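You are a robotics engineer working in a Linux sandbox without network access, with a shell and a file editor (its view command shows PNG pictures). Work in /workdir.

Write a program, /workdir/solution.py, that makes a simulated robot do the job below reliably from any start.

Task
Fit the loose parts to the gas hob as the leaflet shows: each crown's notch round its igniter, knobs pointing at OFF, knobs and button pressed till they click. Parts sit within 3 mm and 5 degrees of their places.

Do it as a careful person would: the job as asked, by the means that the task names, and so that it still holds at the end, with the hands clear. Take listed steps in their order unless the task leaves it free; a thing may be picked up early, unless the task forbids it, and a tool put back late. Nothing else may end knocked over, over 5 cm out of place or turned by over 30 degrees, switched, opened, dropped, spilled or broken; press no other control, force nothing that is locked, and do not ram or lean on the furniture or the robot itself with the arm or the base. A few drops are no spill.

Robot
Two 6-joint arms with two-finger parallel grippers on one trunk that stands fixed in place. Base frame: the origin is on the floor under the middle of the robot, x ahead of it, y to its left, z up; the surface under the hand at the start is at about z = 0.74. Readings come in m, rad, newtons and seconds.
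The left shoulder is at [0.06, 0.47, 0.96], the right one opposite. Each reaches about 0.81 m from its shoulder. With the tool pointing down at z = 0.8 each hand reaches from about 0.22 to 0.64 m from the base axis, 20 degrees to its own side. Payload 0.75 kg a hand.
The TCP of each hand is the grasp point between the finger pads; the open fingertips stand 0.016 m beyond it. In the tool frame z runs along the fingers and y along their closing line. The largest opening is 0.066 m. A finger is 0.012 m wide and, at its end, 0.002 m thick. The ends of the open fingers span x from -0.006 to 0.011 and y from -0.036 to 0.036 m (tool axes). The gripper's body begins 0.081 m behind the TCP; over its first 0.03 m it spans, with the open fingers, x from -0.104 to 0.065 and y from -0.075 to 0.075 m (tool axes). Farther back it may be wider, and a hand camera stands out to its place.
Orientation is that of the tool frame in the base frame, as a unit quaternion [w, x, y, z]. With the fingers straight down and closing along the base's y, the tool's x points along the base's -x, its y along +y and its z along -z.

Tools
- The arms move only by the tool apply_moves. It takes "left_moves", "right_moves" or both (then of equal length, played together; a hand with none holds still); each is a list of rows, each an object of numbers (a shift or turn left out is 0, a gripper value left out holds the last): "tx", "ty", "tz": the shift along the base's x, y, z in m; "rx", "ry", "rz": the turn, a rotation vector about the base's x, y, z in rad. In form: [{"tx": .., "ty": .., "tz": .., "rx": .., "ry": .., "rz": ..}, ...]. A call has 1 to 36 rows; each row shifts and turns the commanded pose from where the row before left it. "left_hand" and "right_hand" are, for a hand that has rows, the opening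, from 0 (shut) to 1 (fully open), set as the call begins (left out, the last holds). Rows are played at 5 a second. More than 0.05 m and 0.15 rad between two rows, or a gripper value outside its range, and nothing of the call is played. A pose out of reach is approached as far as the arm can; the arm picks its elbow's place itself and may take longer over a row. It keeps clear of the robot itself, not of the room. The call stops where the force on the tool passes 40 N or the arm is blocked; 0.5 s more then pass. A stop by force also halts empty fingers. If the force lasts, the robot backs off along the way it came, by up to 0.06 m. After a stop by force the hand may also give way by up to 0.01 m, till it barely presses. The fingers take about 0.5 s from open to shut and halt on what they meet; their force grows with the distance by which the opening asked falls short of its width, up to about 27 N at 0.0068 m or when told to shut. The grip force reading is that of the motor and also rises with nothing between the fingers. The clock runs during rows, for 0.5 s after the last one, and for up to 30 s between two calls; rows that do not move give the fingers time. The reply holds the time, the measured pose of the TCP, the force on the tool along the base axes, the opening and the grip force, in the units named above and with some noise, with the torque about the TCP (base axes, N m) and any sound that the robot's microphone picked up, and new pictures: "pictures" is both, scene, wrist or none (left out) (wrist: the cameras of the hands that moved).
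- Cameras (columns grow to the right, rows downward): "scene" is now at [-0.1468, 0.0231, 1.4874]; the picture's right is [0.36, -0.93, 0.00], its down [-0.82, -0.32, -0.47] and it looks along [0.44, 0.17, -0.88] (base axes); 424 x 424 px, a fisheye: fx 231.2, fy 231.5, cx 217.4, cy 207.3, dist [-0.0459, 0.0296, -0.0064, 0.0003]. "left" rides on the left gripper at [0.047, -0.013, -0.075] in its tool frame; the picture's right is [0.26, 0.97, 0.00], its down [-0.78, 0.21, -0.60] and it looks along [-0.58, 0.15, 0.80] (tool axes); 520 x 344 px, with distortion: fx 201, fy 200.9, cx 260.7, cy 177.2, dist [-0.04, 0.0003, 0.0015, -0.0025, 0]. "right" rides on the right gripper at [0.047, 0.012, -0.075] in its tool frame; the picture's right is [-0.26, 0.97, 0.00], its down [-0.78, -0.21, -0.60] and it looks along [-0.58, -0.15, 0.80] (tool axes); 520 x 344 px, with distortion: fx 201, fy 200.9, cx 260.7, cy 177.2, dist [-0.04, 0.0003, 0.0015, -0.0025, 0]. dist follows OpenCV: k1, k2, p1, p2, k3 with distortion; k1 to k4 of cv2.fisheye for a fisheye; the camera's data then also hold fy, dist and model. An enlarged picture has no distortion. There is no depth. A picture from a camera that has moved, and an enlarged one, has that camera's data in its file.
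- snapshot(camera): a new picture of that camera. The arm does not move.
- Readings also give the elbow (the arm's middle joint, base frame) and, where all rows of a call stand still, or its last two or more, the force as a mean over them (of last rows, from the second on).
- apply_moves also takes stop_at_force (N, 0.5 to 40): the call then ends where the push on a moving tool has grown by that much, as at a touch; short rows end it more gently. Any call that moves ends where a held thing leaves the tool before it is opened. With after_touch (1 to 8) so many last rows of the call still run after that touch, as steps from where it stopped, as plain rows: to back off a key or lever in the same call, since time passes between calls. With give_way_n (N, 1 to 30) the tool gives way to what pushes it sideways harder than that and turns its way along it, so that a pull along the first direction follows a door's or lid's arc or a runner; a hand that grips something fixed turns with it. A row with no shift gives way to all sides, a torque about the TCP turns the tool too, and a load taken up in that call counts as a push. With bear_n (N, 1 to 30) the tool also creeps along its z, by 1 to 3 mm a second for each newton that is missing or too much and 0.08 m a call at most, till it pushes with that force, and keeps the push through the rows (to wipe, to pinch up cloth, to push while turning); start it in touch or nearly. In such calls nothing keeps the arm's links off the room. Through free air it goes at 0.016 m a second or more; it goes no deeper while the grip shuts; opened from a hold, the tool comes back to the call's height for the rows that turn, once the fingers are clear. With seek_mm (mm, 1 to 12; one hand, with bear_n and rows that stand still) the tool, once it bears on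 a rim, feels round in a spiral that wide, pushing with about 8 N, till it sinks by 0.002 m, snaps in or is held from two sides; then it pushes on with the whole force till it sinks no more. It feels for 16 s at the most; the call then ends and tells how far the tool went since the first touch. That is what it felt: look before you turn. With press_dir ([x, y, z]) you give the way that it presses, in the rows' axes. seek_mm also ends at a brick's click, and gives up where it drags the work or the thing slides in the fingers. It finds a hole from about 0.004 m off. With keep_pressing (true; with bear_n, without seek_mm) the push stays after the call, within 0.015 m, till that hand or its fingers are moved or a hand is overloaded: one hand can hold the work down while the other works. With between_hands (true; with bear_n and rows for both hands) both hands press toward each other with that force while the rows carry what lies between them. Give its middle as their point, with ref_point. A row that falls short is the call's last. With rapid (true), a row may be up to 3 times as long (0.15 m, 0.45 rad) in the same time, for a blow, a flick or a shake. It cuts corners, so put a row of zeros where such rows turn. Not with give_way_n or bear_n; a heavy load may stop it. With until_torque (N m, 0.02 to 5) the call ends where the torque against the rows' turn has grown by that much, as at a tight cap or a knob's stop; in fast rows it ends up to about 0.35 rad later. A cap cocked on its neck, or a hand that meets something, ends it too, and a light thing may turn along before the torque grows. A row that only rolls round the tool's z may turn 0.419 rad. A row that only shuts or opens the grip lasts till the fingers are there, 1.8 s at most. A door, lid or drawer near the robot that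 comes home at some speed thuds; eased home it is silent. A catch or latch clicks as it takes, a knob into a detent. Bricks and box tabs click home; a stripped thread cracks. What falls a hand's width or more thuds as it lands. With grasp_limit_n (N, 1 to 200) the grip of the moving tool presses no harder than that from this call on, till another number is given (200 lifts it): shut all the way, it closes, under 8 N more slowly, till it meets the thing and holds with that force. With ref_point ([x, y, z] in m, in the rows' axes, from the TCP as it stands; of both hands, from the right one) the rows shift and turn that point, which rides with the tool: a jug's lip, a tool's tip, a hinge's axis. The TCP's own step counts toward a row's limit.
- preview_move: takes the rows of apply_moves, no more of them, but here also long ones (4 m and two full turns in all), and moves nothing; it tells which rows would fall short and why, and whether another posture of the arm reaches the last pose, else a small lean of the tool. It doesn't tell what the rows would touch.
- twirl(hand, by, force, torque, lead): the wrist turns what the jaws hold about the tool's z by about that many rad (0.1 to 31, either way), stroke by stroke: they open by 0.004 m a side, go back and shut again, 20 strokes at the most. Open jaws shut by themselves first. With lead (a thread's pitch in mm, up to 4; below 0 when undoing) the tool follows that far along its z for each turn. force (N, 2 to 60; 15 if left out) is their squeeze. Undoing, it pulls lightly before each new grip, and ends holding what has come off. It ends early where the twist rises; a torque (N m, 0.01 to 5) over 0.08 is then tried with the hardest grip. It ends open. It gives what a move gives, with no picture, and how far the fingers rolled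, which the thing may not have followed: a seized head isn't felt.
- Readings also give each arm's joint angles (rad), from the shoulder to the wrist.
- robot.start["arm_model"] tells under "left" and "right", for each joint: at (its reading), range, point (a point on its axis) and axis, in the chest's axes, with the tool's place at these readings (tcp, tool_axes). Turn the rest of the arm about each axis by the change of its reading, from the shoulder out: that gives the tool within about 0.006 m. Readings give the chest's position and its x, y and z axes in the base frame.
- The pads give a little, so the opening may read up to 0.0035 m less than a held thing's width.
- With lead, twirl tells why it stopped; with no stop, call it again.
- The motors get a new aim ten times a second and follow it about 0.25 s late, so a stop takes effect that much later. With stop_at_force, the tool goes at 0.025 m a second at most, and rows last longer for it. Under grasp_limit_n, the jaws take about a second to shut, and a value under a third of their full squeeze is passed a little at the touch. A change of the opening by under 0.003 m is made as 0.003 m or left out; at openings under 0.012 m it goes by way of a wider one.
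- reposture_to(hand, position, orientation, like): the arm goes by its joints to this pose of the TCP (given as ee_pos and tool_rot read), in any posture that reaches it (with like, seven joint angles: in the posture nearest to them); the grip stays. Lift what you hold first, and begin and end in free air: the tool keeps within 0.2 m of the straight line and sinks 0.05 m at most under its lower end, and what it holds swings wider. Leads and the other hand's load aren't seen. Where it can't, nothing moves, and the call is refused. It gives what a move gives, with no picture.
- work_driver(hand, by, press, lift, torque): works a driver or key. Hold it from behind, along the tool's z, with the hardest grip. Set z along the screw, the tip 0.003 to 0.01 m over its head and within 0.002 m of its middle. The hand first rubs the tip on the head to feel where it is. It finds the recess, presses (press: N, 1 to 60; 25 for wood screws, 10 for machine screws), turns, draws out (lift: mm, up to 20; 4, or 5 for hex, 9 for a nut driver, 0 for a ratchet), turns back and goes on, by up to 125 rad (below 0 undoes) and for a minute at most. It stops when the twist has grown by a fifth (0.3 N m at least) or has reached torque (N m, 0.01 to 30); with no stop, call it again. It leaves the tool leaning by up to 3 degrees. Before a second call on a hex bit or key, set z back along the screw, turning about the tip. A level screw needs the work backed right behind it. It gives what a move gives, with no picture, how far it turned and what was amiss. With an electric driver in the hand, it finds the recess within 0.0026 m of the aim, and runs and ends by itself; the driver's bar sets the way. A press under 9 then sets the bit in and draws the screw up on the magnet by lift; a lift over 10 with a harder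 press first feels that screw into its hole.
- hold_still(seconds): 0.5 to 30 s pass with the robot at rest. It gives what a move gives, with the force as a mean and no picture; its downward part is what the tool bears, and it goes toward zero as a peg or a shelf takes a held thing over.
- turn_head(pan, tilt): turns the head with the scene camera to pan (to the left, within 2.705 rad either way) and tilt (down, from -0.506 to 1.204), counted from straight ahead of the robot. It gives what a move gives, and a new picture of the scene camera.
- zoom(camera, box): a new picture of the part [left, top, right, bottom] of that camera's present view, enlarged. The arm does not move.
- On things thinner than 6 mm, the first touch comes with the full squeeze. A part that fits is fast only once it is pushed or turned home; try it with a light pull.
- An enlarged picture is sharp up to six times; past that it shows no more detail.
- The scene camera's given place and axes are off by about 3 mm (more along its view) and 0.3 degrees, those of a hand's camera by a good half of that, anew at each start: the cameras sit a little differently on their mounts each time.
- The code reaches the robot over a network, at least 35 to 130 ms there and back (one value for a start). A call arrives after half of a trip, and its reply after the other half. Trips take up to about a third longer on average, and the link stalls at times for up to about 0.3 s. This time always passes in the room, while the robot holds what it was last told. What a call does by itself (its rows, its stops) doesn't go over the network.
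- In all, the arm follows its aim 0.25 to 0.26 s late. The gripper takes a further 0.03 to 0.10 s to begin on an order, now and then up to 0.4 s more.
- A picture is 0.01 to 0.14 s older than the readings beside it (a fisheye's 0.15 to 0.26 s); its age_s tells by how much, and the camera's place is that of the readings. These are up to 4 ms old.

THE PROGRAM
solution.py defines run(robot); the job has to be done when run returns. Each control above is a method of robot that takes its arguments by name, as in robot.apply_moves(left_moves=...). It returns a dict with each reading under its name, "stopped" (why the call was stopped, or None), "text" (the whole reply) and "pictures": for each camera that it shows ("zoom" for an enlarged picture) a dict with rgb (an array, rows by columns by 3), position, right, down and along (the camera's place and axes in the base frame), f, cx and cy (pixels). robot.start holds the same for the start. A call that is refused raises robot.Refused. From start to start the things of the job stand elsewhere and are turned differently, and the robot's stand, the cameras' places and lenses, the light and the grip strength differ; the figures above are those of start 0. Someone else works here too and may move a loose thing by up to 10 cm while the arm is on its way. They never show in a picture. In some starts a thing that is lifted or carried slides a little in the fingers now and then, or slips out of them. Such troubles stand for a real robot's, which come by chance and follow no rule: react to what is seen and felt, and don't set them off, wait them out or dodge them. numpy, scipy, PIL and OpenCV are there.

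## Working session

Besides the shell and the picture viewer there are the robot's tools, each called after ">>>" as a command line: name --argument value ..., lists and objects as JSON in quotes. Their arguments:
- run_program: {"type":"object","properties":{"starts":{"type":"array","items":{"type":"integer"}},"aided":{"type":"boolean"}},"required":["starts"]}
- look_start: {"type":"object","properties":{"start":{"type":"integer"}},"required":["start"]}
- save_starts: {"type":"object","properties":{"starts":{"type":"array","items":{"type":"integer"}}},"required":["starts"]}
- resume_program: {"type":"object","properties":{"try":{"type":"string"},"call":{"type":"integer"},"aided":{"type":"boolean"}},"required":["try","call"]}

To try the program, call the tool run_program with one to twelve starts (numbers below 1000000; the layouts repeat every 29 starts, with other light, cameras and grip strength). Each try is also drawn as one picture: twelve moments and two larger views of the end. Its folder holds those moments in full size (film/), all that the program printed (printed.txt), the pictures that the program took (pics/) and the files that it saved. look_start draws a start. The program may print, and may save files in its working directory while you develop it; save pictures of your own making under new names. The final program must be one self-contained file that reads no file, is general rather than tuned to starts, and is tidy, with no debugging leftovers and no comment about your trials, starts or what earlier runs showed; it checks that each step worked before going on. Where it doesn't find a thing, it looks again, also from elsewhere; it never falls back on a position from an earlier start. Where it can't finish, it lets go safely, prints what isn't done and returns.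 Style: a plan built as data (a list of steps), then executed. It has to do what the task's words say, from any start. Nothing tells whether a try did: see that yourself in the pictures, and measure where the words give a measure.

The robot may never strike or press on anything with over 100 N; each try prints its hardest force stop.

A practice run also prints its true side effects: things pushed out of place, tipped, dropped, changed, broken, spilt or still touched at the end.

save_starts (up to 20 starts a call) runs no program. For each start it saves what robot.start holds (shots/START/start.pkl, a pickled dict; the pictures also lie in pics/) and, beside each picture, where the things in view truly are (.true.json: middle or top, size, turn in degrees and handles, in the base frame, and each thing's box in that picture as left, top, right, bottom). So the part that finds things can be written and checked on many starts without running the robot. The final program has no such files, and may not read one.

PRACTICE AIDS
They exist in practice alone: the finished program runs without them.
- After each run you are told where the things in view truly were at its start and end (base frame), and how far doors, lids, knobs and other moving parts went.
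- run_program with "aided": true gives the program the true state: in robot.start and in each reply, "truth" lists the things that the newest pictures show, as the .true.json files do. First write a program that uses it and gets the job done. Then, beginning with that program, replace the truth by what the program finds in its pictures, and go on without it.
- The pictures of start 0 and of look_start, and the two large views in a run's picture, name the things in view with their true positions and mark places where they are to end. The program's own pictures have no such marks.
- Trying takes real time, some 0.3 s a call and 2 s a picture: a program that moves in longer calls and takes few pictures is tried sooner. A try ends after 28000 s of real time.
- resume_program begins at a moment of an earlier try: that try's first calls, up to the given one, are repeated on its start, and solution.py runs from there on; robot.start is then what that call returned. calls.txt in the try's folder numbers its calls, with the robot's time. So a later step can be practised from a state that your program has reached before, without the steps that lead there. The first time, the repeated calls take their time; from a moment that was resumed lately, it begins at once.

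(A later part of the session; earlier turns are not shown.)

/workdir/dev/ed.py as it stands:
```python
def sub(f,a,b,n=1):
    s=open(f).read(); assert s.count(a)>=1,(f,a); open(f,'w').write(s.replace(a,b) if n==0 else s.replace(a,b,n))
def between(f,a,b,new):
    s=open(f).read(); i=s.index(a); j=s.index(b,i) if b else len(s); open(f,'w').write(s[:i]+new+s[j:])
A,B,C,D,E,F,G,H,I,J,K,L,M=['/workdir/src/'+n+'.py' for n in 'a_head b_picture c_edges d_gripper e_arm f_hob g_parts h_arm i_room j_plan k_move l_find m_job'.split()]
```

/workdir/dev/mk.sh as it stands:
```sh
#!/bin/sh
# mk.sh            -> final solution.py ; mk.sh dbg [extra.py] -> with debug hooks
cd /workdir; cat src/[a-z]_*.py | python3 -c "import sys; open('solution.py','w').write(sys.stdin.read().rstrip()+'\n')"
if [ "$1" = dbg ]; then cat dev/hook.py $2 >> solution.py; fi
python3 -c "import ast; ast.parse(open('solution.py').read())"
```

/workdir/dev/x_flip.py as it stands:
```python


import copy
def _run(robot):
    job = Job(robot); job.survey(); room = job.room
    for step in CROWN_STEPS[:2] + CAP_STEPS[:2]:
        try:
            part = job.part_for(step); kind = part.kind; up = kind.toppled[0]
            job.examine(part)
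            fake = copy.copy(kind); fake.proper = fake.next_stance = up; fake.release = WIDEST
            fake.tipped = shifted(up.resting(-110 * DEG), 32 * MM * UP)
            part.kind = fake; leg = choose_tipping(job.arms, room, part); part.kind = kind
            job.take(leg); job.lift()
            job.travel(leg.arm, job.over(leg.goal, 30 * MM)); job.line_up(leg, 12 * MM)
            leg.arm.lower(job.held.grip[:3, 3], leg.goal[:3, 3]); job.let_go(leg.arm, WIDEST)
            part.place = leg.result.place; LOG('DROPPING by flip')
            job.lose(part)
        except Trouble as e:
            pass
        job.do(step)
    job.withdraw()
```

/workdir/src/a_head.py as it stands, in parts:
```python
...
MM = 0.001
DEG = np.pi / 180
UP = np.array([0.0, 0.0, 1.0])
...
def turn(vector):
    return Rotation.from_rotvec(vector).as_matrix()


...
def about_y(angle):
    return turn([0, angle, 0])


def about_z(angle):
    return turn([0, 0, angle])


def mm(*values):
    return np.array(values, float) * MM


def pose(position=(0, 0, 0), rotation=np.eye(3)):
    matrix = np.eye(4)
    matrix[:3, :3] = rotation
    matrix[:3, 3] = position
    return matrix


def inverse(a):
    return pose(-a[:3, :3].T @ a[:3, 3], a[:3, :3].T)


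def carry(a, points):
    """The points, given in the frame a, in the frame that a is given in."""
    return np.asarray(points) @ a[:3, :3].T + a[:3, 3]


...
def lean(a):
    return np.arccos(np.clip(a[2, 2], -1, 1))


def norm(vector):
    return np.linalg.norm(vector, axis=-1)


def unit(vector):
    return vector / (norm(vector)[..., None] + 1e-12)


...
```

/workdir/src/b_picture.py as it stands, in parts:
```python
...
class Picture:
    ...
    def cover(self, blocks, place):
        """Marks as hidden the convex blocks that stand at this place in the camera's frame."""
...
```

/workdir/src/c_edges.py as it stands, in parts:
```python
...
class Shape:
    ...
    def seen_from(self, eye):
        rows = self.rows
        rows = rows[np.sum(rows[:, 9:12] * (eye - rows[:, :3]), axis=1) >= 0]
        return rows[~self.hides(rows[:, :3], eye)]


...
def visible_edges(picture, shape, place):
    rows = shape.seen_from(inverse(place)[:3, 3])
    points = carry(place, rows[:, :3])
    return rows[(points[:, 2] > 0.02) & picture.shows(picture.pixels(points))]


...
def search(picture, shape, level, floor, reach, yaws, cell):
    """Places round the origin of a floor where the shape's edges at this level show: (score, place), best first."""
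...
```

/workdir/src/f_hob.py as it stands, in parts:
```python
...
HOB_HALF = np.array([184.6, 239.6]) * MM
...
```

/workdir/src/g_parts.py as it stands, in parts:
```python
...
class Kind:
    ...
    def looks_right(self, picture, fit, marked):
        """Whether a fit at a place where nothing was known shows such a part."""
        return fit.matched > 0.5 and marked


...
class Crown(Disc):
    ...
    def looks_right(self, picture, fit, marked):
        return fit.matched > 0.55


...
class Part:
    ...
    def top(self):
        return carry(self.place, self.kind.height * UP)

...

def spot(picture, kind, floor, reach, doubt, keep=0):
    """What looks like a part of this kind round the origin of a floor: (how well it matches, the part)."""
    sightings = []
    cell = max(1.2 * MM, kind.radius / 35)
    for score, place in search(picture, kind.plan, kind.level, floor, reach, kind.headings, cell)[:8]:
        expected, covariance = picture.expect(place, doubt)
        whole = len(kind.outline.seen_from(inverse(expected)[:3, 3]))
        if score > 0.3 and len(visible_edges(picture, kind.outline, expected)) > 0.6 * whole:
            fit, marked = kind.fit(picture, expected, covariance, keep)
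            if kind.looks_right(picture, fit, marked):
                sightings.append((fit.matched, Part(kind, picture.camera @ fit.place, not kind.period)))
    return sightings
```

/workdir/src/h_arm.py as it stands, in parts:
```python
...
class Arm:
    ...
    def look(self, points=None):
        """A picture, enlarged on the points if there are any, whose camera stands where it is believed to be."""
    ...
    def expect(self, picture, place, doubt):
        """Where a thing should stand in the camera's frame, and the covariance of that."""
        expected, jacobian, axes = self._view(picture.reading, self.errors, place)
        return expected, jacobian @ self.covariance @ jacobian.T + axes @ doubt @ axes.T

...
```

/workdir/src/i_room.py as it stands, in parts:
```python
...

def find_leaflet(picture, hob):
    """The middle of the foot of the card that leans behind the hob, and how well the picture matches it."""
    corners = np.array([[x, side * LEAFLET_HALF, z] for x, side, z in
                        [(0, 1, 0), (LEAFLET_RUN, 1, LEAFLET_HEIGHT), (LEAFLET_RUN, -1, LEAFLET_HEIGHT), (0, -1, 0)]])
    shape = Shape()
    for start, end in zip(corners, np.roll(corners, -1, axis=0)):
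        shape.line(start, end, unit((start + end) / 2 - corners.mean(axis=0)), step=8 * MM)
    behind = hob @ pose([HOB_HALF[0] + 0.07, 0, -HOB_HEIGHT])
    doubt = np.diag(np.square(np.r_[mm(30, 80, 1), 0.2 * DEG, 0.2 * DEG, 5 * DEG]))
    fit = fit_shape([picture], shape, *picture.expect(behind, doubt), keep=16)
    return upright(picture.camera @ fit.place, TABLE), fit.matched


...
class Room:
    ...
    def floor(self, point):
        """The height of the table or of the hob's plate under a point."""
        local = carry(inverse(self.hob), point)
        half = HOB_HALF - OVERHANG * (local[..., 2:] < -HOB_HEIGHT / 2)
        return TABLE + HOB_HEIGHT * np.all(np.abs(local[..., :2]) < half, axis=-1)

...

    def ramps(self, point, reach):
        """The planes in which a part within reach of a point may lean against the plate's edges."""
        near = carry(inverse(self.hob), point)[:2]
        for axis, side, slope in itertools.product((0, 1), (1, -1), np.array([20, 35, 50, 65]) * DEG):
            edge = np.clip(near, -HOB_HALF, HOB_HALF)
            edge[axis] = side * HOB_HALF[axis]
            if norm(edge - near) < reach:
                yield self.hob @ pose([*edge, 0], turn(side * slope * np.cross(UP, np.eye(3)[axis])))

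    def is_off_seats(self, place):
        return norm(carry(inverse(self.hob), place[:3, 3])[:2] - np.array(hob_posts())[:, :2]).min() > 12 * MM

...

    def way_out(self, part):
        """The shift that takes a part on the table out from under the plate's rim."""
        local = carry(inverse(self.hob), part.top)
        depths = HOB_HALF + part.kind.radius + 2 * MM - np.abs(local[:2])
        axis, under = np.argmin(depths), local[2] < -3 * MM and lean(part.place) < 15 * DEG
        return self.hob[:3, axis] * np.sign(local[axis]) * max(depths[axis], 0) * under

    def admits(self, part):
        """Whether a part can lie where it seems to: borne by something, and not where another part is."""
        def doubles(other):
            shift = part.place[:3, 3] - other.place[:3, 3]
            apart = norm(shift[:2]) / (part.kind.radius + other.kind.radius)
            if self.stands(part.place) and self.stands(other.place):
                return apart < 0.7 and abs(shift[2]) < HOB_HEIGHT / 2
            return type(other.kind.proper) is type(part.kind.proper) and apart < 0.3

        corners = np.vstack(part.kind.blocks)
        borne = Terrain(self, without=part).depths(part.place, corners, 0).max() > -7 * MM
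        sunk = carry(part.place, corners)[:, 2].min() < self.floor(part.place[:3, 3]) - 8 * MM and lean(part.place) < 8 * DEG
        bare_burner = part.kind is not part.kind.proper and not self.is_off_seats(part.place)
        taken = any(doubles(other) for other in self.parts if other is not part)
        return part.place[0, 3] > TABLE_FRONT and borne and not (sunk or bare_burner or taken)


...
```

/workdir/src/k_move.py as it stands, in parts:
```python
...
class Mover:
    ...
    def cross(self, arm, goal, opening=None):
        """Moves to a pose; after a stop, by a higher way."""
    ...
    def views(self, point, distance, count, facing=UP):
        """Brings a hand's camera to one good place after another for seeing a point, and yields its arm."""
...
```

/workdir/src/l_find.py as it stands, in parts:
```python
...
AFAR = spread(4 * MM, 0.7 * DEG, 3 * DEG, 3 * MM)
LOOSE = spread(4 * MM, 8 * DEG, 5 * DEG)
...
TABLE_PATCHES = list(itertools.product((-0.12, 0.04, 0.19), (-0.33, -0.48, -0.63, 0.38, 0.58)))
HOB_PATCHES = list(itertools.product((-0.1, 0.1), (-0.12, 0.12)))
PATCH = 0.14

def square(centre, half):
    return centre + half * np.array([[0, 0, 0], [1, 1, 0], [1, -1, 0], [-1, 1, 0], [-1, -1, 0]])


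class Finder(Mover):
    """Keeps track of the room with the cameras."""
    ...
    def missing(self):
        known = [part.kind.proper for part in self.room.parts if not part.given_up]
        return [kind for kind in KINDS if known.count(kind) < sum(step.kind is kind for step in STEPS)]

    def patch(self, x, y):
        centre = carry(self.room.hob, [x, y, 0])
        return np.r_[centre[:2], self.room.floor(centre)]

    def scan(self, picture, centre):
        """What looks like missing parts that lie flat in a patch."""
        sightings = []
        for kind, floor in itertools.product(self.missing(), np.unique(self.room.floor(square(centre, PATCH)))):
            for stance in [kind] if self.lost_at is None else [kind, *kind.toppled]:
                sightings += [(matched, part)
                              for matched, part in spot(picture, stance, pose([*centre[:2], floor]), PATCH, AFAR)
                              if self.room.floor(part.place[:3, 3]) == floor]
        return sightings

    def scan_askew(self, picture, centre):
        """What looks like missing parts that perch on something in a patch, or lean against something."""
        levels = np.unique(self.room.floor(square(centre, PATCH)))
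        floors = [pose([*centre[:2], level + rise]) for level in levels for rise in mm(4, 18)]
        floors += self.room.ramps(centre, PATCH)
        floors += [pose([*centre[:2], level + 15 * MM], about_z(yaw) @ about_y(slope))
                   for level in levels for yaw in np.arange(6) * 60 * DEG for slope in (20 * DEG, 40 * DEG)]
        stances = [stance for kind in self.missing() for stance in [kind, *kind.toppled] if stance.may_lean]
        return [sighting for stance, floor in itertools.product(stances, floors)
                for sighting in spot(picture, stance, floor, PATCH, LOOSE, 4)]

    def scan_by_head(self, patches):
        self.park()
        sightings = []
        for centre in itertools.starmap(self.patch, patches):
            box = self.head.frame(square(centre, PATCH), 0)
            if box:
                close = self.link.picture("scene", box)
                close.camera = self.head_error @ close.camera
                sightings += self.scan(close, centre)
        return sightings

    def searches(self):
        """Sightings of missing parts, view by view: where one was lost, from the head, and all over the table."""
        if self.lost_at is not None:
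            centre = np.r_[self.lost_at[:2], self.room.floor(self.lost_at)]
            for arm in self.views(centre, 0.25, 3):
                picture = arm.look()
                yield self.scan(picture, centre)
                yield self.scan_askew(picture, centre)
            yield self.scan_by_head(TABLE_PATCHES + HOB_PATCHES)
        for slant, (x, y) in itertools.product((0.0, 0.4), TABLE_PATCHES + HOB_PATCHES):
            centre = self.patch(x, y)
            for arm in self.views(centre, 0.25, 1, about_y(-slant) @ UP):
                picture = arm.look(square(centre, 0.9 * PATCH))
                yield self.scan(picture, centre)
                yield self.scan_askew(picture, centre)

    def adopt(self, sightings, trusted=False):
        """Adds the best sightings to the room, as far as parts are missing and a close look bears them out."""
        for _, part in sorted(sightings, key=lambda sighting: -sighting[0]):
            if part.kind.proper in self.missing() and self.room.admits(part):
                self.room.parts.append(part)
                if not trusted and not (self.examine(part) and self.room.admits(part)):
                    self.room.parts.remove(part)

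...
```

View /workdir/view/a.png

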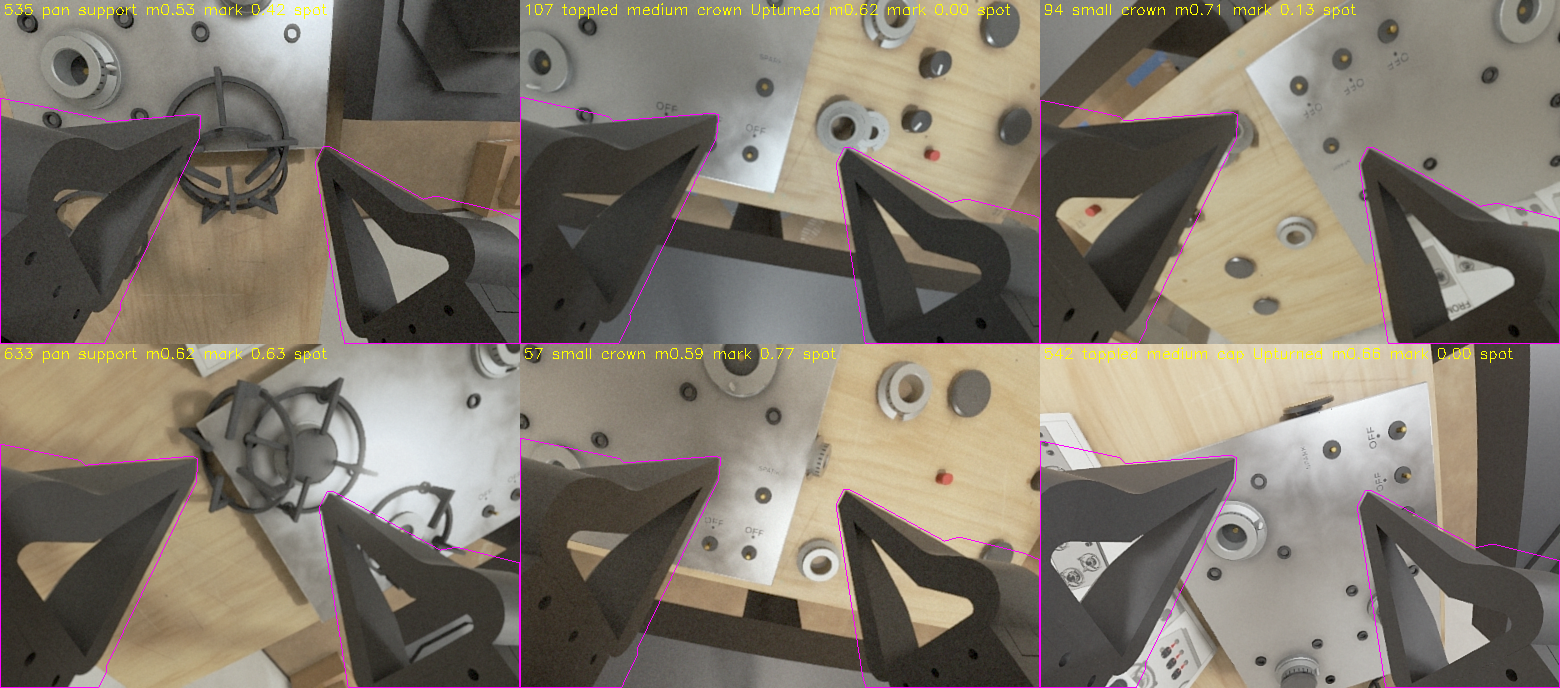

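```bash
cd /workdir; cat > /tmp/e5.py <<'EOF'
exec(open('/workdir/dev/ed.py').read())
between(G, "def spot(", None, '''def spot(picture, kind, floors, reach, doubt, keep=0):
    """What looks like a part of this kind round the origin of one of the floors: (how well it matches, the part)."""
    cell, sightings = max(1.2 * MM, kind.radius / 35), []
    found = [item for floor in floors for item in search(picture, kind.plan, kind.level, floor, reach, kind.headings, cell)]
    for score, place in sorted(found, key=lambda item: -item[0])[:7 + len(floors)]:
        expected, covariance = picture.expect(place, doubt)
        whole = len(kind.outline.seen_from(inverse(expected)[:3, 3]))
        if score > 0.3 and len(visible_edges(picture, kind.outline, expected)) > 0.6 * whole:
            fit, marked = kind.fit(picture, expected, covariance, keep)
            if kind.looks_right(picture, fit, marked):
                sightings.append((fit.matched, Part(kind, picture.camera @ fit.place, not kind.period)))
    return sightings


''')
sub(L, "spot(picture, stance, pose([*centre[:2], floor]), PATCH, AFAR)", "spot(picture, stance, [pose([*centre[:2], floor])], PATCH, AFAR)")
between(L, "    def scan_askew(self", "    def scan_by_head(", '''    def scan_askew(self, picture, centre):
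        """What looks like missing parts that perch on something in a patch, or lean against something."""
        for part in self.room.parts:
            if self.room.is_off_seats(part.place):
                picture.cover(part.kind.blocks, inverse(picture.camera) @ part.place)
        floors = [floor for floor in self.room.perches(centre, PATCH)
                  if floor[:3, 2] @ unit(picture.camera[:3, 3] - floor[:3, 3]) > 0.65]
        stances = [stance for kind in self.missing() for stance in [kind, *kind.toppled] if stance.may_lean]
        return [sighting for stance in stances for sighting in spot(picture, stance, floors, PATCH, LOOSE, 4)]

''')
between(I, "    def ramps(self", "    def is_off_seats(", '''    def perches(self, point, reach):
        """The planes in which a part within reach of a point may perch on something or lean against the plate."""
        for level in np.unique(self.floor(square(point, reach))):
            yield from (pose([*point[:2], level + rise]) for rise in mm(4, 18))
            yield from (pose([*point[:2], level + 15 * MM], about_z(yaw) @ about_y(slope))
                        for yaw in np.arange(6) * 60 * DEG for slope in (20 * DEG, 40 * DEG))
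        near = carry(inverse(self.hob), point)[:2]
        for axis, side, slope in itertools.product((0, 1), (1, -1), np.array([20, 35, 50, 65, 80]) * DEG):
            edge = np.clip(near, -HOB_HALF, HOB_HALF)
            edge[axis] = side * HOB_HALF[axis]
            if norm(edge - near) < reach:
                yield self.hob @ pose([*edge, 0], turn(side * slope * np.cross(UP, np.eye(3)[axis])))

    def outward(self, point):
        """The direction in which the plate's nearest edge faces, and how far inside that edge the point lies."""
        local = carry(inverse(self.hob), point)[:2]
        axis = np.argmin(HOB_HALF - np.abs(local))
        return self.hob[:3, axis] * np.sign(local[axis]), HOB_HALF[axis] - abs(local[axis])

''')
between(I, "    def way_out(self", "    def admits(", '''    def way_out(self, part):
        """The shift that takes a part on the table out from under the plate's rim."""
        outward, depth = self.outward(part.top)
        under = part.top[2] < self.hob[2, 3] - 3 * MM and lean(part.place) < 15 * DEG
        return outward * max(depth + part.kind.radius + 2 * MM, 0) * under

''')
sub(L, '''def square(centre, half):
    return centre + half * np.array([[0, 0, 0], [1, 1, 0], [1, -1, 0], [-1, 1, 0], [-1, -1, 0]])


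''', '')
sub(I, "def find_leaflet(", '''def square(centre, half):
    return centre + half * np.array([[0, 0, 0], [1, 1, 0], [1, -1, 0], [-1, 1, 0], [-1, -1, 0]])


def find_leaflet(''')
between(L, "    def searches(self):", "    def adopt(", '''    def searches(self):
        """Sightings of missing parts, view by view: where one was lost, from the head, and all over the table."""
        if self.lost_at is not None:
            centre = np.r_[self.lost_at[:2], self.room.floor(self.lost_at)]
            slanted = unit(UP + self.room.outward(centre)[0])
            for facing in [UP, *(about_z(yaw * DEG) @ slanted for yaw in (0, 60, -60, 180))]:
                for arm in self.views(centre, 0.25, 1, facing):
                    picture = arm.look()
                    yield self.scan(picture, centre)
                    yield self.scan_askew(picture, centre)
            yield self.scan_by_head(TABLE_PATCHES + HOB_PATCHES)
        for slant, (x, y) in itertools.product((0.0, 0.4), TABLE_PATCHES + HOB_PATCHES):
            centre = self.patch(x, y)
            for arm in self.views(centre, 0.25, 1, about_y(-slant) @ UP):
                picture = arm.look(square(centre, 0.9 * PATCH))
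                yield self.scan(picture, centre)
                yield self.scan_askew(picture, centre) if slant else []

''')
EOF
python3 /tmp/e5.py; tail -c 200 src_bak4/g_parts.py | od -c | tail -3; (time python3 dev/t41.py 025_start0 50 200 410 575 598; python3 dev/t41.py 025_start5 200 280 350 ) 2>&1 | cut -c1-250 & (python3 dev/t41.py 025_start2 250 465 550 629; python3 dev/t41.py 025_start6 140; python3 dev/t41.py 025_start3 538 774; python3 dev/t41.py 025_start1 285 400 ) | cut -c1-250; wait
```

```text
0000260  \n                   r   e   t   u   r   n       s   i   g   h
0000300   t   i   n   g   s  \n  \n  \n
0000310
start0 54 hand | [('small crown', '[7 -253 -16]', 66)] | []
start0 57 hand | [('small crown', '[7 -253 -16]', 66)] | []
start0 59 hand | [('small crown', '[7 -253 -16]', 66)] | []
start0 78 head | [('small crown', '[7 -253 -16]', 66)] | []
start0 83 head | [('small crown', '[7 -253 -16]', 66)] | []
start0 211 hand | [('medium crown', '[-56 -266 -17]', 43), ('small crown', '[7 -253 -16]', 66)] | ['askew:Crown [-57 -266 -18] m0.67 l40']
start0 415 hand | [('pan support', '[-96 289 -0]', 26)] | ['askew:Support [-97 288 -1] m0.68 l26']
start0 578 hand | [('pan support', '[-71 266 4]', 29)] | ['askew:Support [-71 264 4] m0.70 l30']
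start0 602 hand | [('pan support', '[37 28 39]', 19)] | ['askew:Support [37 27 40] m0.65 l19']
start0 604 hand | [('pan support', '[37 28 39]', 19)] | ['askew:Support [38 27 41] m0.75 l19']
start0 606 hand | [('pan support', '[37 28 39]', 19)] | []
start0 626 head | [('pan support', '[37 28 39]', 19)] | []

real	2m38.515s
user	2m32.024s
sys	0m2.190s
start5 204 hand | [('pan support', '[-72 270 1]', 28)] | ['askew:Support [-71 270 4] m0.72 l28']
start5 228 hand | [('pan support', '[-86 96 23]', 0)] | ['flat:Support [-85 96 25] m0.76 l0', 'askew:Support [-85 96 25] m0.76 l0']
start5 287 hand | [('pan support', '[40 242 19]', 41)] | ['askew:Support [40 241 21] m0.77 l41']
start5 355 hand | [('pan support', '[82 263 5]', 29)] | ['askew:Support [84 262 7] m0.72 l29']
start2 252 hand | [] | ['askew:FALSE Crown [21 -154 16] m0.72 l12', 'askew:FALSE Crown [21 -154 21] m0.64 l15', 'askew:FALSE Crown [23 -155 23] m0.58 l19', 'askew:FALSE Crown [22 -155 23] m0.57 l13', 'askew:FALSE Upturned [17 -158 -22] m0.57 l17']
start2 470 hand | [('pan support', '[-75 283 -0]', 22)] | ['askew:Support [-74 282 1] m0.68 l22']
start2 498 hand | [('pan support', '[-81 130 24]', 0)] | ['flat:Support [-81 129 25] m0.71 l0', 'askew:Support [-81 129 25] m0.71 l0']
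start2 556 hand | [('pan support', '[27 303 -0]', 26)] | ['askew:Support [30 302 1] m0.64 l27']
start2 633 hand | [('pan support', '[131 220 14]', 41)] | []
start2 636 hand | [('pan support', '[131 220 14]', 41)] | []
start2 638 hand | [('pan support', '[131 220 14]', 41)] | []
start2 658 head | [('pan support', '[131 220 14]', 41)] | []
start6 142 hand | [('medium crown', '[-55 -258 -9]', 66)] | []
start6 144 hand | [('medium crown', '[-55 -258 -9]', 66)] | ['askew:FALSE Upturned [77 -143 18] m0.60 l1']
start3 542 hand | [('medium cap', '[-44 -250 -15]', 75)] | []
start3 569 hand | [('pan support', '[-97 330 -22]', 0)] | ['flat:Support [-96 330 -21] m0.77 l0', 'askew:Support [-96 330 -21] m0.77 l0']
start3 778 hand | [('pan support', '[165 142 26]', 23)] | ['askew:Support [165 143 27] m0.65 l23']
start3 780 hand | [('pan support', '[165 142 26]', 23)] | ['askew:Support [162 141 27] m0.62 l23']
start3 782 hand | [('pan support', '[165 142 26]', 23)] | ['askew:Support [164 141 27] m0.64 l23']
start3 802 head | [('pan support', '[165 142 26]', 23)] | []
start1 290 hand | [('medium cap', '[-130 -260 -22]', 49), ('medium crown', '[-64 -302 -25]', 162)] | ['flat:Upturned [-65 -302 -34] m0.66 l0', 'askew:Upturned [-65 -302 -28] m0.80 l8', 'askew:FALSE Upturned [-65 -308 -35] m0.66 l8', 'askew:FALSE Uptu
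start1 405 hand | [('pan support', '[-23 258 9]', 24)] | ['askew:Support [-23 258 11] m0.78 l23', 'askew:FALSE Upturned [-83 72 25] m0.55 l3']
start1 427 hand | [('pan support', '[-95 184 28]', 5), ('pan support', '[-14 281 2]', 20)] | ['askew:Support [-96 184 29] m0.76 l5']
start1 429 hand | [('pan support', '[-95 184 28]', 5), ('pan support', '[-14 281 2]', 20)] | ['askew:Support [-94 184 29] m0.76 l6']
```

```bash
cd /workdir; cat dev/x_right.py; cat dev/lg.sh dev/drops.sh; sh dev/mk.sh dbg dev/x_flip.py
```

```text
def _run(robot):
    job = Job(robot); job.survey(); room = job.room
    rng = np.random.default_rng(int(room.parts[0].place[0, 3] * 1e5))
    for n, step in enumerate(STEPS[::-1][:3]):
        try:
            part = job.part_for(step)
            kind = part.kind; terrain = Terrain(room, without=part)
            job.examine(part)
            on_hob = rng.random() < 0.5
            near = carry(room.hob, [rng.uniform(-.1, .05), rng.uniform(-.2, -.03), 0]) if on_hob else np.array([rng.uniform(.33, .5), room.hob[1, 3] - rng.uniform(.33, .5), TABLE])
            big = Kind('x', 45, 20, 0, 0, 0)
            spot_ = free_spots(room, big, terrain, [near])[0]
            best = None; gapz = rng.choice([2, 12]) * MM
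            for arm in job.arms:
                pick = grasp_costs(arm, kind, part.place, terrain, kind.approach)[:, 0]
                k = np.argmin(pick)
                tools = np.array([pose(spot_[:3, 3] + (kind.radius + gapz) * UP - tool_rotation(y, 50 * DEG) @ PAD, tool_rotation(y, 50 * DEG)) for y in np.arange(24) * 15 * DEG])
                c = hand_costs(arm, tools, terrain, kind.release) + rng.random(24)
                if best is None or pick[k] + c.min() < best[0]: best = (pick[k] + c.min(), arm, kind.grasps[k, 0], tools[np.argmin(c)])
            cost, arm, grasp, tool = best
            job.take(Leg(arm, part, grasp, spot_, False, cost)); job.lift()
            job.travel(arm, shifted(tool, mm(0, 0, 30))); arm.settle(tool, 2 * MM, 2 * MM)
            job.let_go(arm, kind.approach)
            part.place = spot_; LOG('DROPPED', on_hob, gapz)
            job.lose(part)
        except Trouble as e:
            pass
        job.do(step)
    job.withdraw()
#!/bin/sh
# lg.sh RUN from to [grep -v pattern]
awk -v a=$2 -v b=$3 '$1>=a && $1<=b' /workdir/runs/$1/log.txt | grep -Ev "${4:-^$}" | sed -E 's/ +/ /g' | cut -c1-${5:-175}
#!/bin/sh
# drops.sh RUN [from to]
awk -v a=${2:-0} -v b=${3:-99999} '$1>=a && $1<=b' /workdir/runs/$1/log.txt | grep -E "DROPPING|TROUBLE|STOPPED|ADOPT|ACT (uncover|put_aside)|END .*False|CRASH" | grep -Ev "it sank|slipped out|ADOPT .*(\[\]|13)$" | sed -E 's/ +/ /g; s/\(the readings.*//; s/; the commanded.*//; s/apply_moves stopped in//; s/sightings -> //; s/\.[0-9]//g; s/TROUBLE (the )?/T /; s/isn.t where it was/lost/; s/lies otherwise than planned for/otherwise/' | tr -d "'()" | awk '{k=$0; sub(/^ *[0-9]+ /,"",k); if(k==p){n++}else{if(n)printf " x%d",n+1; printf "%s%s",(k~/^DROP/?"\n":" |"),$0; n=0}; p=k} END{print ""}'
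```

>>> run_program --starts '[1,2]' --aided true

```text
start 1: the program ran to its end; ended at 1577 s after 975 calls; force stops 6, the hardest at 59 N; side effects: none; picture: runs/026_start1/film.png
truly, at the start (base frame, m): medium burner crown middle [0.521, -0.085, 0.751], turned -103.0 degrees; medium burner cap middle [0.446, -0.358, 0.746], turned -8.0 degrees; pan support middle [0.33, 0.611, 0.763], turned -71.0 degrees; medium burner crown middle [0.303, -0.095, 0.751], turned -159.0 degrees; medium burner cap middle [0.57, -0.255, 0.746], turned -98.0 degrees; pan support middle [0.603, 0.611, 0.763], turned -128.0 degrees; small burner crown middle [0.41, -0.093, 0.751], turned -89.0 degrees; small burner cap middle [0.661, -0.302, 0.746], turned 70.0 degrees; pan support middle [0.423, 0.816, 0.763], turned 93.0 degrees; hob knob middle [0.293, -0.192, 0.752], turned -31.0 degrees; hob knob middle [0.404, -0.175, 0.752], turned 64.0 degrees; hob knob middle [0.485, -0.17, 0.752], turned 91.0 degrees; spark button cap middle [0.363, -0.227, 0.748], turned 14.0 degrees; gas hob middle [0.44, 0.25, 0.773], turned -90.0 degrees
truly, at the end (base frame, m): medium burner crown middle [0.521, -0.085, 0.751], turned -103.0 degrees; medium burner cap middle [0.416, -0.375, 0.746], turned -112.0 degrees; pan support middle [0.33, 0.611, 0.763], turned -71.0 degrees; medium burner crown middle [0.528, 0.395, 0.798], turned -90.0 degrees; medium burner cap middle [0.529, 0.395, 0.81], turned -7.0 degrees; pan support middle [0.603, 0.611, 0.763], turned -128.0 degrees; small burner crown middle [0.421, 0.379, 0.8], turned -160.0 degrees; small burner cap middle [0.351, 0.312, 0.794], turned 138.0 degrees; pan support middle [0.423, 0.816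, 0.763], turned 93.0 degrees; hob knob middle [0.293, -0.192, 0.752], turned -31.0 degrees; hob knob middle [0.404, -0.175, 0.752], turned 64.0 degrees; hob knob middle [0.485, -0.17, 0.752], turned 91.0 degrees; spark button cap middle [0.363, -0.227, 0.748], turned 14.0 degrees; gas hob middle [0.44, 0.25, 0.773], turned -90.0 degrees

start 2: the program ran to its end; ended at 1393 s after 905 calls; force stops 6, the hardest at 52 N; side effects: none; picture: runs/026_start2/film.png
truly, at the start (base frame, m): medium burner crown middle [0.517, 0.073, 0.751], turned 71.0 degrees; medium burner cap middle [0.682, -0.108, 0.746], turned -143.0 degrees; pan support middle [0.345, 0.773, 0.763], turned -96.0 degrees; medium burner crown middle [0.31, 0.054, 0.751], turned -150.0 degrees; medium burner cap middle [0.541, -0.077, 0.746], turned -131.0 degrees; pan support middle [0.582, 0.757, 0.763], turned -71.0 degrees; small burner crown middle [0.408, 0.032, 0.751], turned -92.0 degrees; small burner cap middle [0.422, -0.164, 0.746], turned 1.0 degrees; pan support middle [0.423, 0.948, 0.763], turned 179.0 degrees; hob knob middle [0.278, -0.118, 0.752], turned 172.0 degrees; hob knob middle [0.423, -0.231, 0.752], turned -169.0 degrees; hob knob middle [0.386, -0.071, 0.752], turned -7.0 degrees; spark button cap middle [0.29, -0.211, 0.748], turned -165.0 degrees; gas hob middle [0.44, 0.4, 0.773], turned -90.0 degrees
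truly, at the end (base frame, m): medium burner crown middle [0.517, 0.073, 0.751], turned 71.0 degrees; medium burner cap middle [0.682, -0.108, 0.746], turned -143.0 degrees; pan support middle [0.345, 0.773, 0.763], turned -96.0 degrees; medium burner crown middle [0.528, 0.546, 0.798], turned -90.0 degrees; medium burner cap middle [0.528, 0.546, 0.81], turned -111.0 degrees; pan support middle [0.582, 0.757, 0.763], turned -71.0 degrees; small burner crown middle [0.462, 0.252, 0.797], turned 12.0 degrees; small burner cap middle [0.351, 0.46, 0.794], turned 99.0 degrees; pan support middle [0.423, 0.948, 0.763], turned 179.0 degrees; hob knob middle [0.278, -0.118, 0.752], turned 172.0 degrees; hob knob middle [0.423, -0.231, 0.752], turned -169.0 degrees; hob knob middle [0.386, -0.071, 0.752], turned -7.0 degrees; spark button cap middle [0.29, -0.211, 0.748], turned -165.0 degrees; gas hob middle [0.44, 0.4, 0.773], turned -90.0 degrees
```

```bash
cd /workdir; for r in 026_start1 026_start2; do echo == $r; grep -E "DROPPING|TROUBLE|STOPPED|ADOPT .*\[\(|END |CRASH|LEG" runs/$r/log.txt | sed -E 's/ +/ /g; s/\(the readings.*//; s/; the commanded.*//; s/\.[0-9]+//g' | cut -c1-170 | head -90; done
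```

```text
== 026_start1
 39 LEG right medium crown from [-138 -344 -45 0 0 111] to [-3 -129 69 62 108 -76] relay cost 3 tilt 30 q [0 0 1 0 1 1]
 65 DROPPING by flip
 65 TROUBLE the medium crown isn't where it was
 70 ADOPT 2 sightings -> [('toppled medium crown', '[-11 -182 0 0 0 0]')]
 70 LEG left toppled medium crown from [-11 -182 0 0 0 0] to [-43 149 41 -18 -139 -97] relay cost 3 tilt 40 q [0 0 1 0 0 1]
 106 LEG left medium crown from [-43 174 0 0 0 106] to [88 145 2 -0 -0 -179] final cost 0 tilt 0 q [ 0 0 2 0 0 -0 ]
 138 END rear left crown True 234s
 141 LEG right small crown from [-30 -344 -45 -0 -0 -178] to [9 -169 62 109 14 -10] relay cost 3 tilt 30 q [0 0 1 0 0 1]
 164 DROPPING by flip
 164 TROUBLE the small crown isn't where it was
 169 ADOPT 1 sightings -> [('toppled small crown', '[-6 -233 0 0 0 -0]')]
 169 LEG left toppled small crown from [-6 -233 0 0 0 -0] to [-30 130 41 110 -0 0] relay cost 3 tilt 46 q [0 0 1 1 0 1]
 200 TROUBLE the small crown isn't where it was
 204 ADOPT 1 sightings -> [('toppled small crown', '[-28 177 0 0 0 -0]')]
 204 LEG left toppled small crown from [-28 177 0 0 0 -0] to [9 169 41 -107 -28 -20] relay cost 3 tilt 40 q [ 0 0 1 -0 1 -0]
 232 TROUBLE the small crown isn't where it was
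 236 ADOPT 2 sightings -> [('toppled small crown', '[15 131 0 0 0 0]')]
 236 LEG left toppled small crown from [15 131 0 0 0 0] to [-56 170 41 -107 28 -20] relay cost 3 tilt 43 q [ 0 0 1 -0 1 -0]
 267 TROUBLE the small crown isn't where it was
 271 ADOPT 1 sightings -> [('toppled small crown', '[-86 137 0 0 0 -0]')]
 271 LEG left toppled small crown from [-86 137 0 0 0 -0] to [-56 170 41 -113 0 -39] relay cost 3 tilt 43 q [ 0 0 1 -0 1 -0]
 296 TROUBLE the small crown isn't where it was
 300 ADOPT 1 sightings -> [('toppled small crown', '[-77 132 0 0 0 -0]')]
 300 LEG left toppled small crown from [-77 132 0 0 0 -0] to [9 169 41 -103 -42 -30] relay cost 3 tilt 40 q [ 0 0 1 -0 1 -0]
 335 TROUBLE the small crown isn't where it was
 339 ADOPT 2 sightings -> [('toppled small crown', '[9 130 0 0 0 0]')]
 339 LEG left toppled small crown from [9 130 0 0 0 0] to [9 169 41 -110 0 -0] relay cost 3 tilt 40 q [ 0 0 1 -0 1 -0]
 369 TROUBLE the small crown isn't where it was
 373 ADOPT 2 sightings -> [('toppled small crown', '[16 128 0 0 0 -0]')]
 373 LEG left toppled small crown from [16 128 0 0 0 -0] to [9 169 41 -110 0 -0] relay cost 3 tilt 40 q [ 0 0 1 -0 1 -0]
 400 TROUBLE the small crown isn't where it was
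 404 ADOPT 2 sightings -> [('toppled small crown', '[12 114 0 0 0 0]')]
 404 LEG left toppled small crown from [12 114 0 0 0 0] to [-10 169 41 -110 0 -0] relay cost 3 tilt 40 q [ 0 0 1 -0 1 -0]
 435 TROUBLE the small crown isn't where it was
 435 END front crown False 666s
 438 LEG right medium cap from [6 -608 -45 0 0 0] to [-51 -575 19 73 -127 103] relay cost 4 tilt 30 q [0 0 1 0 1 0]
 461 DROPPING by flip
 461 TROUBLE the medium cap isn't where it was
 477 ADOPT 5 sightings -> [('toppled medium cap', '[-24 -627 -48 -0 4 -60]')]
 477 LEG right medium cap from [129 -505 -46 0 0 -0] to [-149 -300 -45 0 0 45] relay cost 2 tilt 8 q [ 0 0 1 -0 1 0]
 505 LEG left medium cap from [-149 -300 -45 0 0 45] to [88 145 18 0 0 90] final cost 0 tilt 8 q [ 1 0 1 -0 0 0]
 544 END rear left cap True 832s
 547 LEG right small cap from [218 -553 -45 0 0 0] to [-140 -497 13 -0 113 -39] relay cost 11 tilt 30 q [0 0 1 0 0 2]
 579 DROPPING by flip
 579 TROUBLE the small cap isn't where it was
 583 ADOPT 2 sightings -> [('toppled small cap', '[-110 -515 -45 0 0 0]')]
 583 LEG right toppled small cap from [-110 -515 -45 0 0 0] to [-18 -495 -5 -34 130 -91] relay cost 19 tilt 43 q [0 0 2 1 0 0 ]
 606 LEG right small cap from [-16 -500 -45 0 0 120] to [-156 -280 -45 0 0 165] relay cost 2 tilt 0 q [ 0 0 1 -0 0 0]
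 608 TROUBLE the small cap isn't where it was
 618 ADOPT 2 sightings -> [('small cap', '[-0 -535 -45 0 0 -0]')]
 618 LEG right small cap from [-0 -535 -45 0 0 -0] to [-156 -280 -45 0 0 45] relay cost 2 tilt 0 q [ 0 0 1 -0 0 -0]
 643 LEG left small cap from [-156 -280 -45 0 0 45] to [-88 60 18 0 0 120] final cost 0 tilt 0 q [ 1 0 1 0 1 -0]
 687 TROUBLE the small cap isn't where it was
 695 ADOPT 3 sightings -> [('toppled small crown', '[-19 127 4 -5 3 0]'), ('small cap', '[-88 60 0 -0 -0 0]')]
 695 LEG left small cap from [-88 60 0 -0 -0 0] to [-88 60 18 0 0 30] final cost 12 tilt 0 q [ 0 0 2 0 0 -0]
 708 STOPPED apply_moves stopped in row 2 (left hand): the force on the tool passed its limit at 48 N 
 733 TROUBLE the small cap isn't where it was
 738 ADOPT 2 sightings -> [('small cap', '[-88 60 0 -0 0 0]')]
 738 LEG left small cap from [-88 60 0 -0 0 0] to [-88 60 18 0 0 30] final cost 12 tilt 0 q [ 0 0 2 0 0 -0]
 749 STOPPED apply_moves stopped in row 2 (left hand): the force on the tool passed its limit at 59 N 
 773 TROUBLE the small cap isn't where it was
 778 ADOPT 2 sightings -> [('small cap', '[-87 60 0 -0 0 0]')]
 778 LEG left small cap from [-87 60 0 -0 0 0] to [-88 60 18 0 0 -89] final cost 12 tilt 1 q [0 0 2 0 0 1]
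 793 TROUBLE the fingers missed the small cap
 793 LEG left small cap from [-87 60 0 0 -0 0] to [-88 60 18 0 0 90] final cost 12 tilt 0 q [ 0 0 2 0 0 -1 ]
 806 STOPPED apply_moves stopped in row 2 (left hand): the force on the tool passed its limit at 46 N 
 830 LEG left small cap from [-88 60 0 0 0 90] to [-88 60 18 -0 -0 -179] final cost 12 tilt 0 q [ 0 0 2 0 0 -1]
 848 TROUBLE the fingers missed the small cap
 848 LEG left small cap from [-88 60 0 -0 -0 90] to [-88 60 18 0 0 75] final cost 12 tilt 0 q [ 0 0 2 -0. 0 0]
 860 STOPPED apply_moves stopped in row 2 (left hand): the force on the tool passed its limit at 43 N 
 886 LEG left small cap from [-89 61 6 7 5 74] to [-88 60 18 0 0 60] final cost 0 tilt 9 q [0 0 2 0 0 0]
 897 STOPPED apply_moves stopped in row 2 (left hand): the force on the tool passed its limit at 43 N 
 925 LEG left small cap from [-87 58 0 -0 0 60] to [-88 60 18 0 0 30] final cost 12 tilt 1 q [0 0 2 0 0 0]
 943 TROUBLE the fingers missed the small cap
 943 LEG left small cap from [-87 59 1 -0 -0 60] to [-88 60 18 -0 -0 -149] final cost 12 tilt 0 q [ 0 0 2 0 0 -2]
 955 STOPPED apply_moves stopped in row 2 (left hand): the force on the tool passed its limit at 56 N 
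 973 END front cap False 1425s
== 026_start2
 34 LEG left medium crown from [-131 -345 -45 0 0 119] to [-48 -149 69 -101 42 -10] relay cost 3 tilt 30 q [0 0 1 0 1 0]
 65 DROPPING by flip
 65 TROUBLE the medium crown isn't where it was
 69 ADOPT 1 sightings -> [('toppled medium crown', '[-40 -99 0 0 0 -0]')]
 69 LEG left toppled medium crown from [-40 -99 0 0 0 -0] to [1 -170 41 -34 -130 91] relay cost 3 tilt 43 q [ 0 0 1 -0 1 -0]
 98 LEG left medium crown from [-5 -190 0 0 0 160] to [88 145 2 0 0 179] final cost 0 tilt 0 q [0 0 1 0 1 0]
 126 END rear left crown True 197s
 128 LEG left small crown from [-32 -367 -45 0 0 177] to [-85 -150 62 56 -98 39] relay cost 3 tilt 30 q [ 1 0 1 -0 0 -1]
 154 DROPPING by flip
 154 TROUBLE the small crown isn't where it was
 158 ADOPT 1 sightings -> [('toppled small crown', '[-111 -193 0 0 0 -0]')]
 158 LEG left toppled small crown from [-111 -193 0 0 0 -0] to [-5 -170 41 73 127 -103] relay cost 3 tilt 43 q [ 1 0 1 -0 1 -0]
 194 TROUBLE the small crown isn't where it was
 198 ADOPT 1 sightings -> [('toppled small crown', '[21 -129 0 0 0 -0]')]
 198 LEG left toppled small crown from [21 -129 0 0 0 -0] to [-5 -170 41 73 127 -103] relay cost 3 tilt 43 q [ 0 0 1 -0 1 -0 ]
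 230 TROUBLE the small crown isn't where it was
 234 ADOPT 1 sightings -> [('toppled small crown', '[12 -126 0 0 0 0]')]
 234 LEG left toppled small crown from [12 -126 0 0 0 0] to [-5 -170 41 73 127 -103] relay cost 3 tilt 43 q [ 0 0 1 -0 1 -0]
 268 TROUBLE the small crown isn't where it was
 272 ADOPT 1 sightings -> [('toppled small crown', '[19 -133 0 0 0 -0]')]
 272 LEG left toppled small crown from [19 -133 0 0 0 -0] to [-5 -170 41 73 127 -103] relay cost 3 tilt 43 q [ 0 0 1 -0 1 -0 ]
 307 TROUBLE the small crown isn't where it was
 311 ADOPT 1 sightings -> [('toppled small crown', '[11 -130 0 0 0 0]')]
 311 LEG left toppled small crown from [11 -130 0 0 0 0] to [-5 -170 41 73 127 -103] relay cost 3 tilt 43 q [ 0 0 1 -0 1 -0]
 342 TROUBLE the small crown isn't where it was
 346 ADOPT 1 sightings -> [('toppled small crown', '[22 -121 0 0 0 -0]')]
 346 LEG left toppled small crown from [22 -121 0 0 0 -0] to [-35 -129 41 -101 42 -10] relay cost 3 tilt 46 q [ 0 0 1 -0 1 -0 ]
 376 TROUBLE the small crown isn't where it was
 380 ADOPT 1 sightings -> [('toppled small crown', '[-53 -160 0 0 0 -0]')]
 380 LEG left toppled small crown from [-53 -160 0 0 0 -0] to [-35 -89 41 -95 55 -0] relay cost 3 tilt 46 q [ 0 0 1 -0 1 -0]
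 411 TROUBLE the small crown isn't where it was
 415 ADOPT 1 sightings -> [('toppled small crown', '[-54 -122 0 0 0 0]')]
 415 LEG left toppled small crown from [-54 -122 0 0 0 0] to [-5 -170 41 -53 -130 97] relay cost 3 tilt 43 q [ 0 0 1 -0 1 -0]
 449 TROUBLE the small crown isn't where it was
 449 END front crown False 674s
 457 LEG right medium cap from [100 -477 -46 0 0 -0] to [-89 -580 -45 0 0 90] relay cost 8 tilt 10 q [0 1 0 0 1 2]
 459 TROUBLE the medium cap isn't where it was
 463 ADOPT 1 sightings -> [('medium cap', '[126 -427 -45 0 0 0]')]
 463 LEG right medium cap from [126 -427 -45 0 0 0] to [-149 -340 -45 0 0 60] relay cost 4 tilt 32 q [ 0 1 0 0 0 -0]
 478 TROUBLE the medium cap has slid too far in the fingers
 488 LEG left medium cap from [-169 -340 -45 0 0 60] to [88 145 18 0 0 14] final cost 0 tilt 0 q [1 0 1 0 0 1 ]
 524 STOPPED apply_moves stopped in row 3 (left hand): it sank and bears again, or is held from two sides
 532 END rear left cap True 789s
 535 LEG right small cap from [-12 -562 -45 0 0 -0] to [-138 -455 13 -53 130 -97] relay cost 11 tilt 30 q [0 0 1 0 0 1]
 557 DROPPING by flip
 557 TROUBLE the small cap isn't where it was
 562 ADOPT 2 sightings -> [('toppled small cap', '[-122 -485 -45 0 0 -0]')]
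 562 LEG left toppled small cap from [-122 -485 -45 0 0 -0] to [-16 -160 0 0 0 150] relay cost 12 tilt 20 q [1 0 1 0 0 2]
 591 LEG left toppled small cap from [-16 -160 0 -0 -0 -120] to [6 -195 40 68 -88 30] relay cost 4 tilt 20 q [ 0 0 1 -0 1 -0]
 593 TROUBLE the toppled small cap isn't where it was
 602 ADOPT 3 sightings -> [('toppled small cap', '[-19 -160 6 3 -20 0]'), ('toppled small crown', '[21 -149 0 0 0 -0]')]
 602 LEG left toppled small cap from [-19 -160 6 3 -20 0] to [4 25 40 91 -70 49] relay cost 2 tilt 25 q [0 0 1 0 1 0]
 627 LEG left small cap from [4 20 0 0 0 90] to [-88 60 18 0 0 104] final cost 0 tilt 0 q [ 0 0 1 0 0 -0]
 629 TROUBLE the small cap isn't where it was
 639 ADOPT 2 sightings -> [('small cap', '[13 -16 0 0 0 -0]')]
 639 LEG left small cap from [13 -16 0 0 0 -0] to [-88 60 18 0 0 14] final cost 0 tilt 0 q [ 0 0 1 0. 0 -0]
 675 TROUBLE the small cap isn't where it was
 680 ADOPT 2 sightings -> [('small cap', '[-86 60 0 0 0 0]')]
 680 LEG left small cap from [-86 60 0 0 0 0] to [-88 60 18 0 0 59] final cost 12 tilt 0 q [ 0 0 2 0. 0 -0]
 694 STOPPED apply_moves stopped in row 2 (left hand): the force on the tool passed its limit at 50 N 
 696 STOPPED apply_moves stopped in row 1 (left hand): the force on the tool passed its limit at 52 N 
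 722 TROUBLE the small cap isn't where it was
 727 ADOPT 2 sightings -> [('small cap', '[-87 60 0 -0 0 0]')]
 727 LEG left small cap from [-87 60 0 -0 0 0] to [-88 60 18 0 0 59] final cost 12 tilt 0 q [ 0 0 2 0 0 -1. ]
 738 STOPPED apply_moves stopped in row 2 (left hand): the force on the tool passed its limit at 51 N 
 765 LEG left small cap from [-89 62 7 6 7 60] to [-88 60 18 0 0 74] final cost 0 tilt 9 q [ 0 0 2 -0 0 -0]
 775 STOPPED apply_moves stopped in row 2 (left hand): the force on the tool passed its limit at 45 N 
 799 TROUBLE the small cap isn't where it was
 804 ADOPT 2 sightings -> [('small cap', '[-84 60 0 -0 0 0]')]
 804 LEG left small cap from [-84 60 0 -0 0 0] to [-88 60 18 0 0 44] final cost 12 tilt 0 q [ 0 0 2 0 0 -0]
 814 STOPPED apply_moves stopped in row 2 (left hand): the force on the tool passed its limit at 43 N 
 842 TROUBLE the small cap isn't where it was
 847 ADOPT 2 sightings -> [('small cap', '[-88 61 0 -0 -0 0]')]
 847 LEG left small cap from [-88 61 0 -0 -0 0] to [-88 60 18 0 0 -0] final cost 12 tilt 0 q [0 0 2 0 0 0]
 859 STOPPED apply_moves stopped in row 2 (left hand): the force on the tool passed its limit at 49 N 
 885 TROUBLE the small cap isn't where it was
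 890 ADOPT 2 sightings -> [('small cap', '[-88 59 0 -0 0 -0]')]
 890 LEG left small cap from [-88 59 0 -0 0 -0] to [-88 60 18 0 0 -60] final cost 12 tilt 0 q [0 0 2 0 0 1]
 903 TROUBLE the fingers missed the small cap
 903 END front cap False 1286s
```

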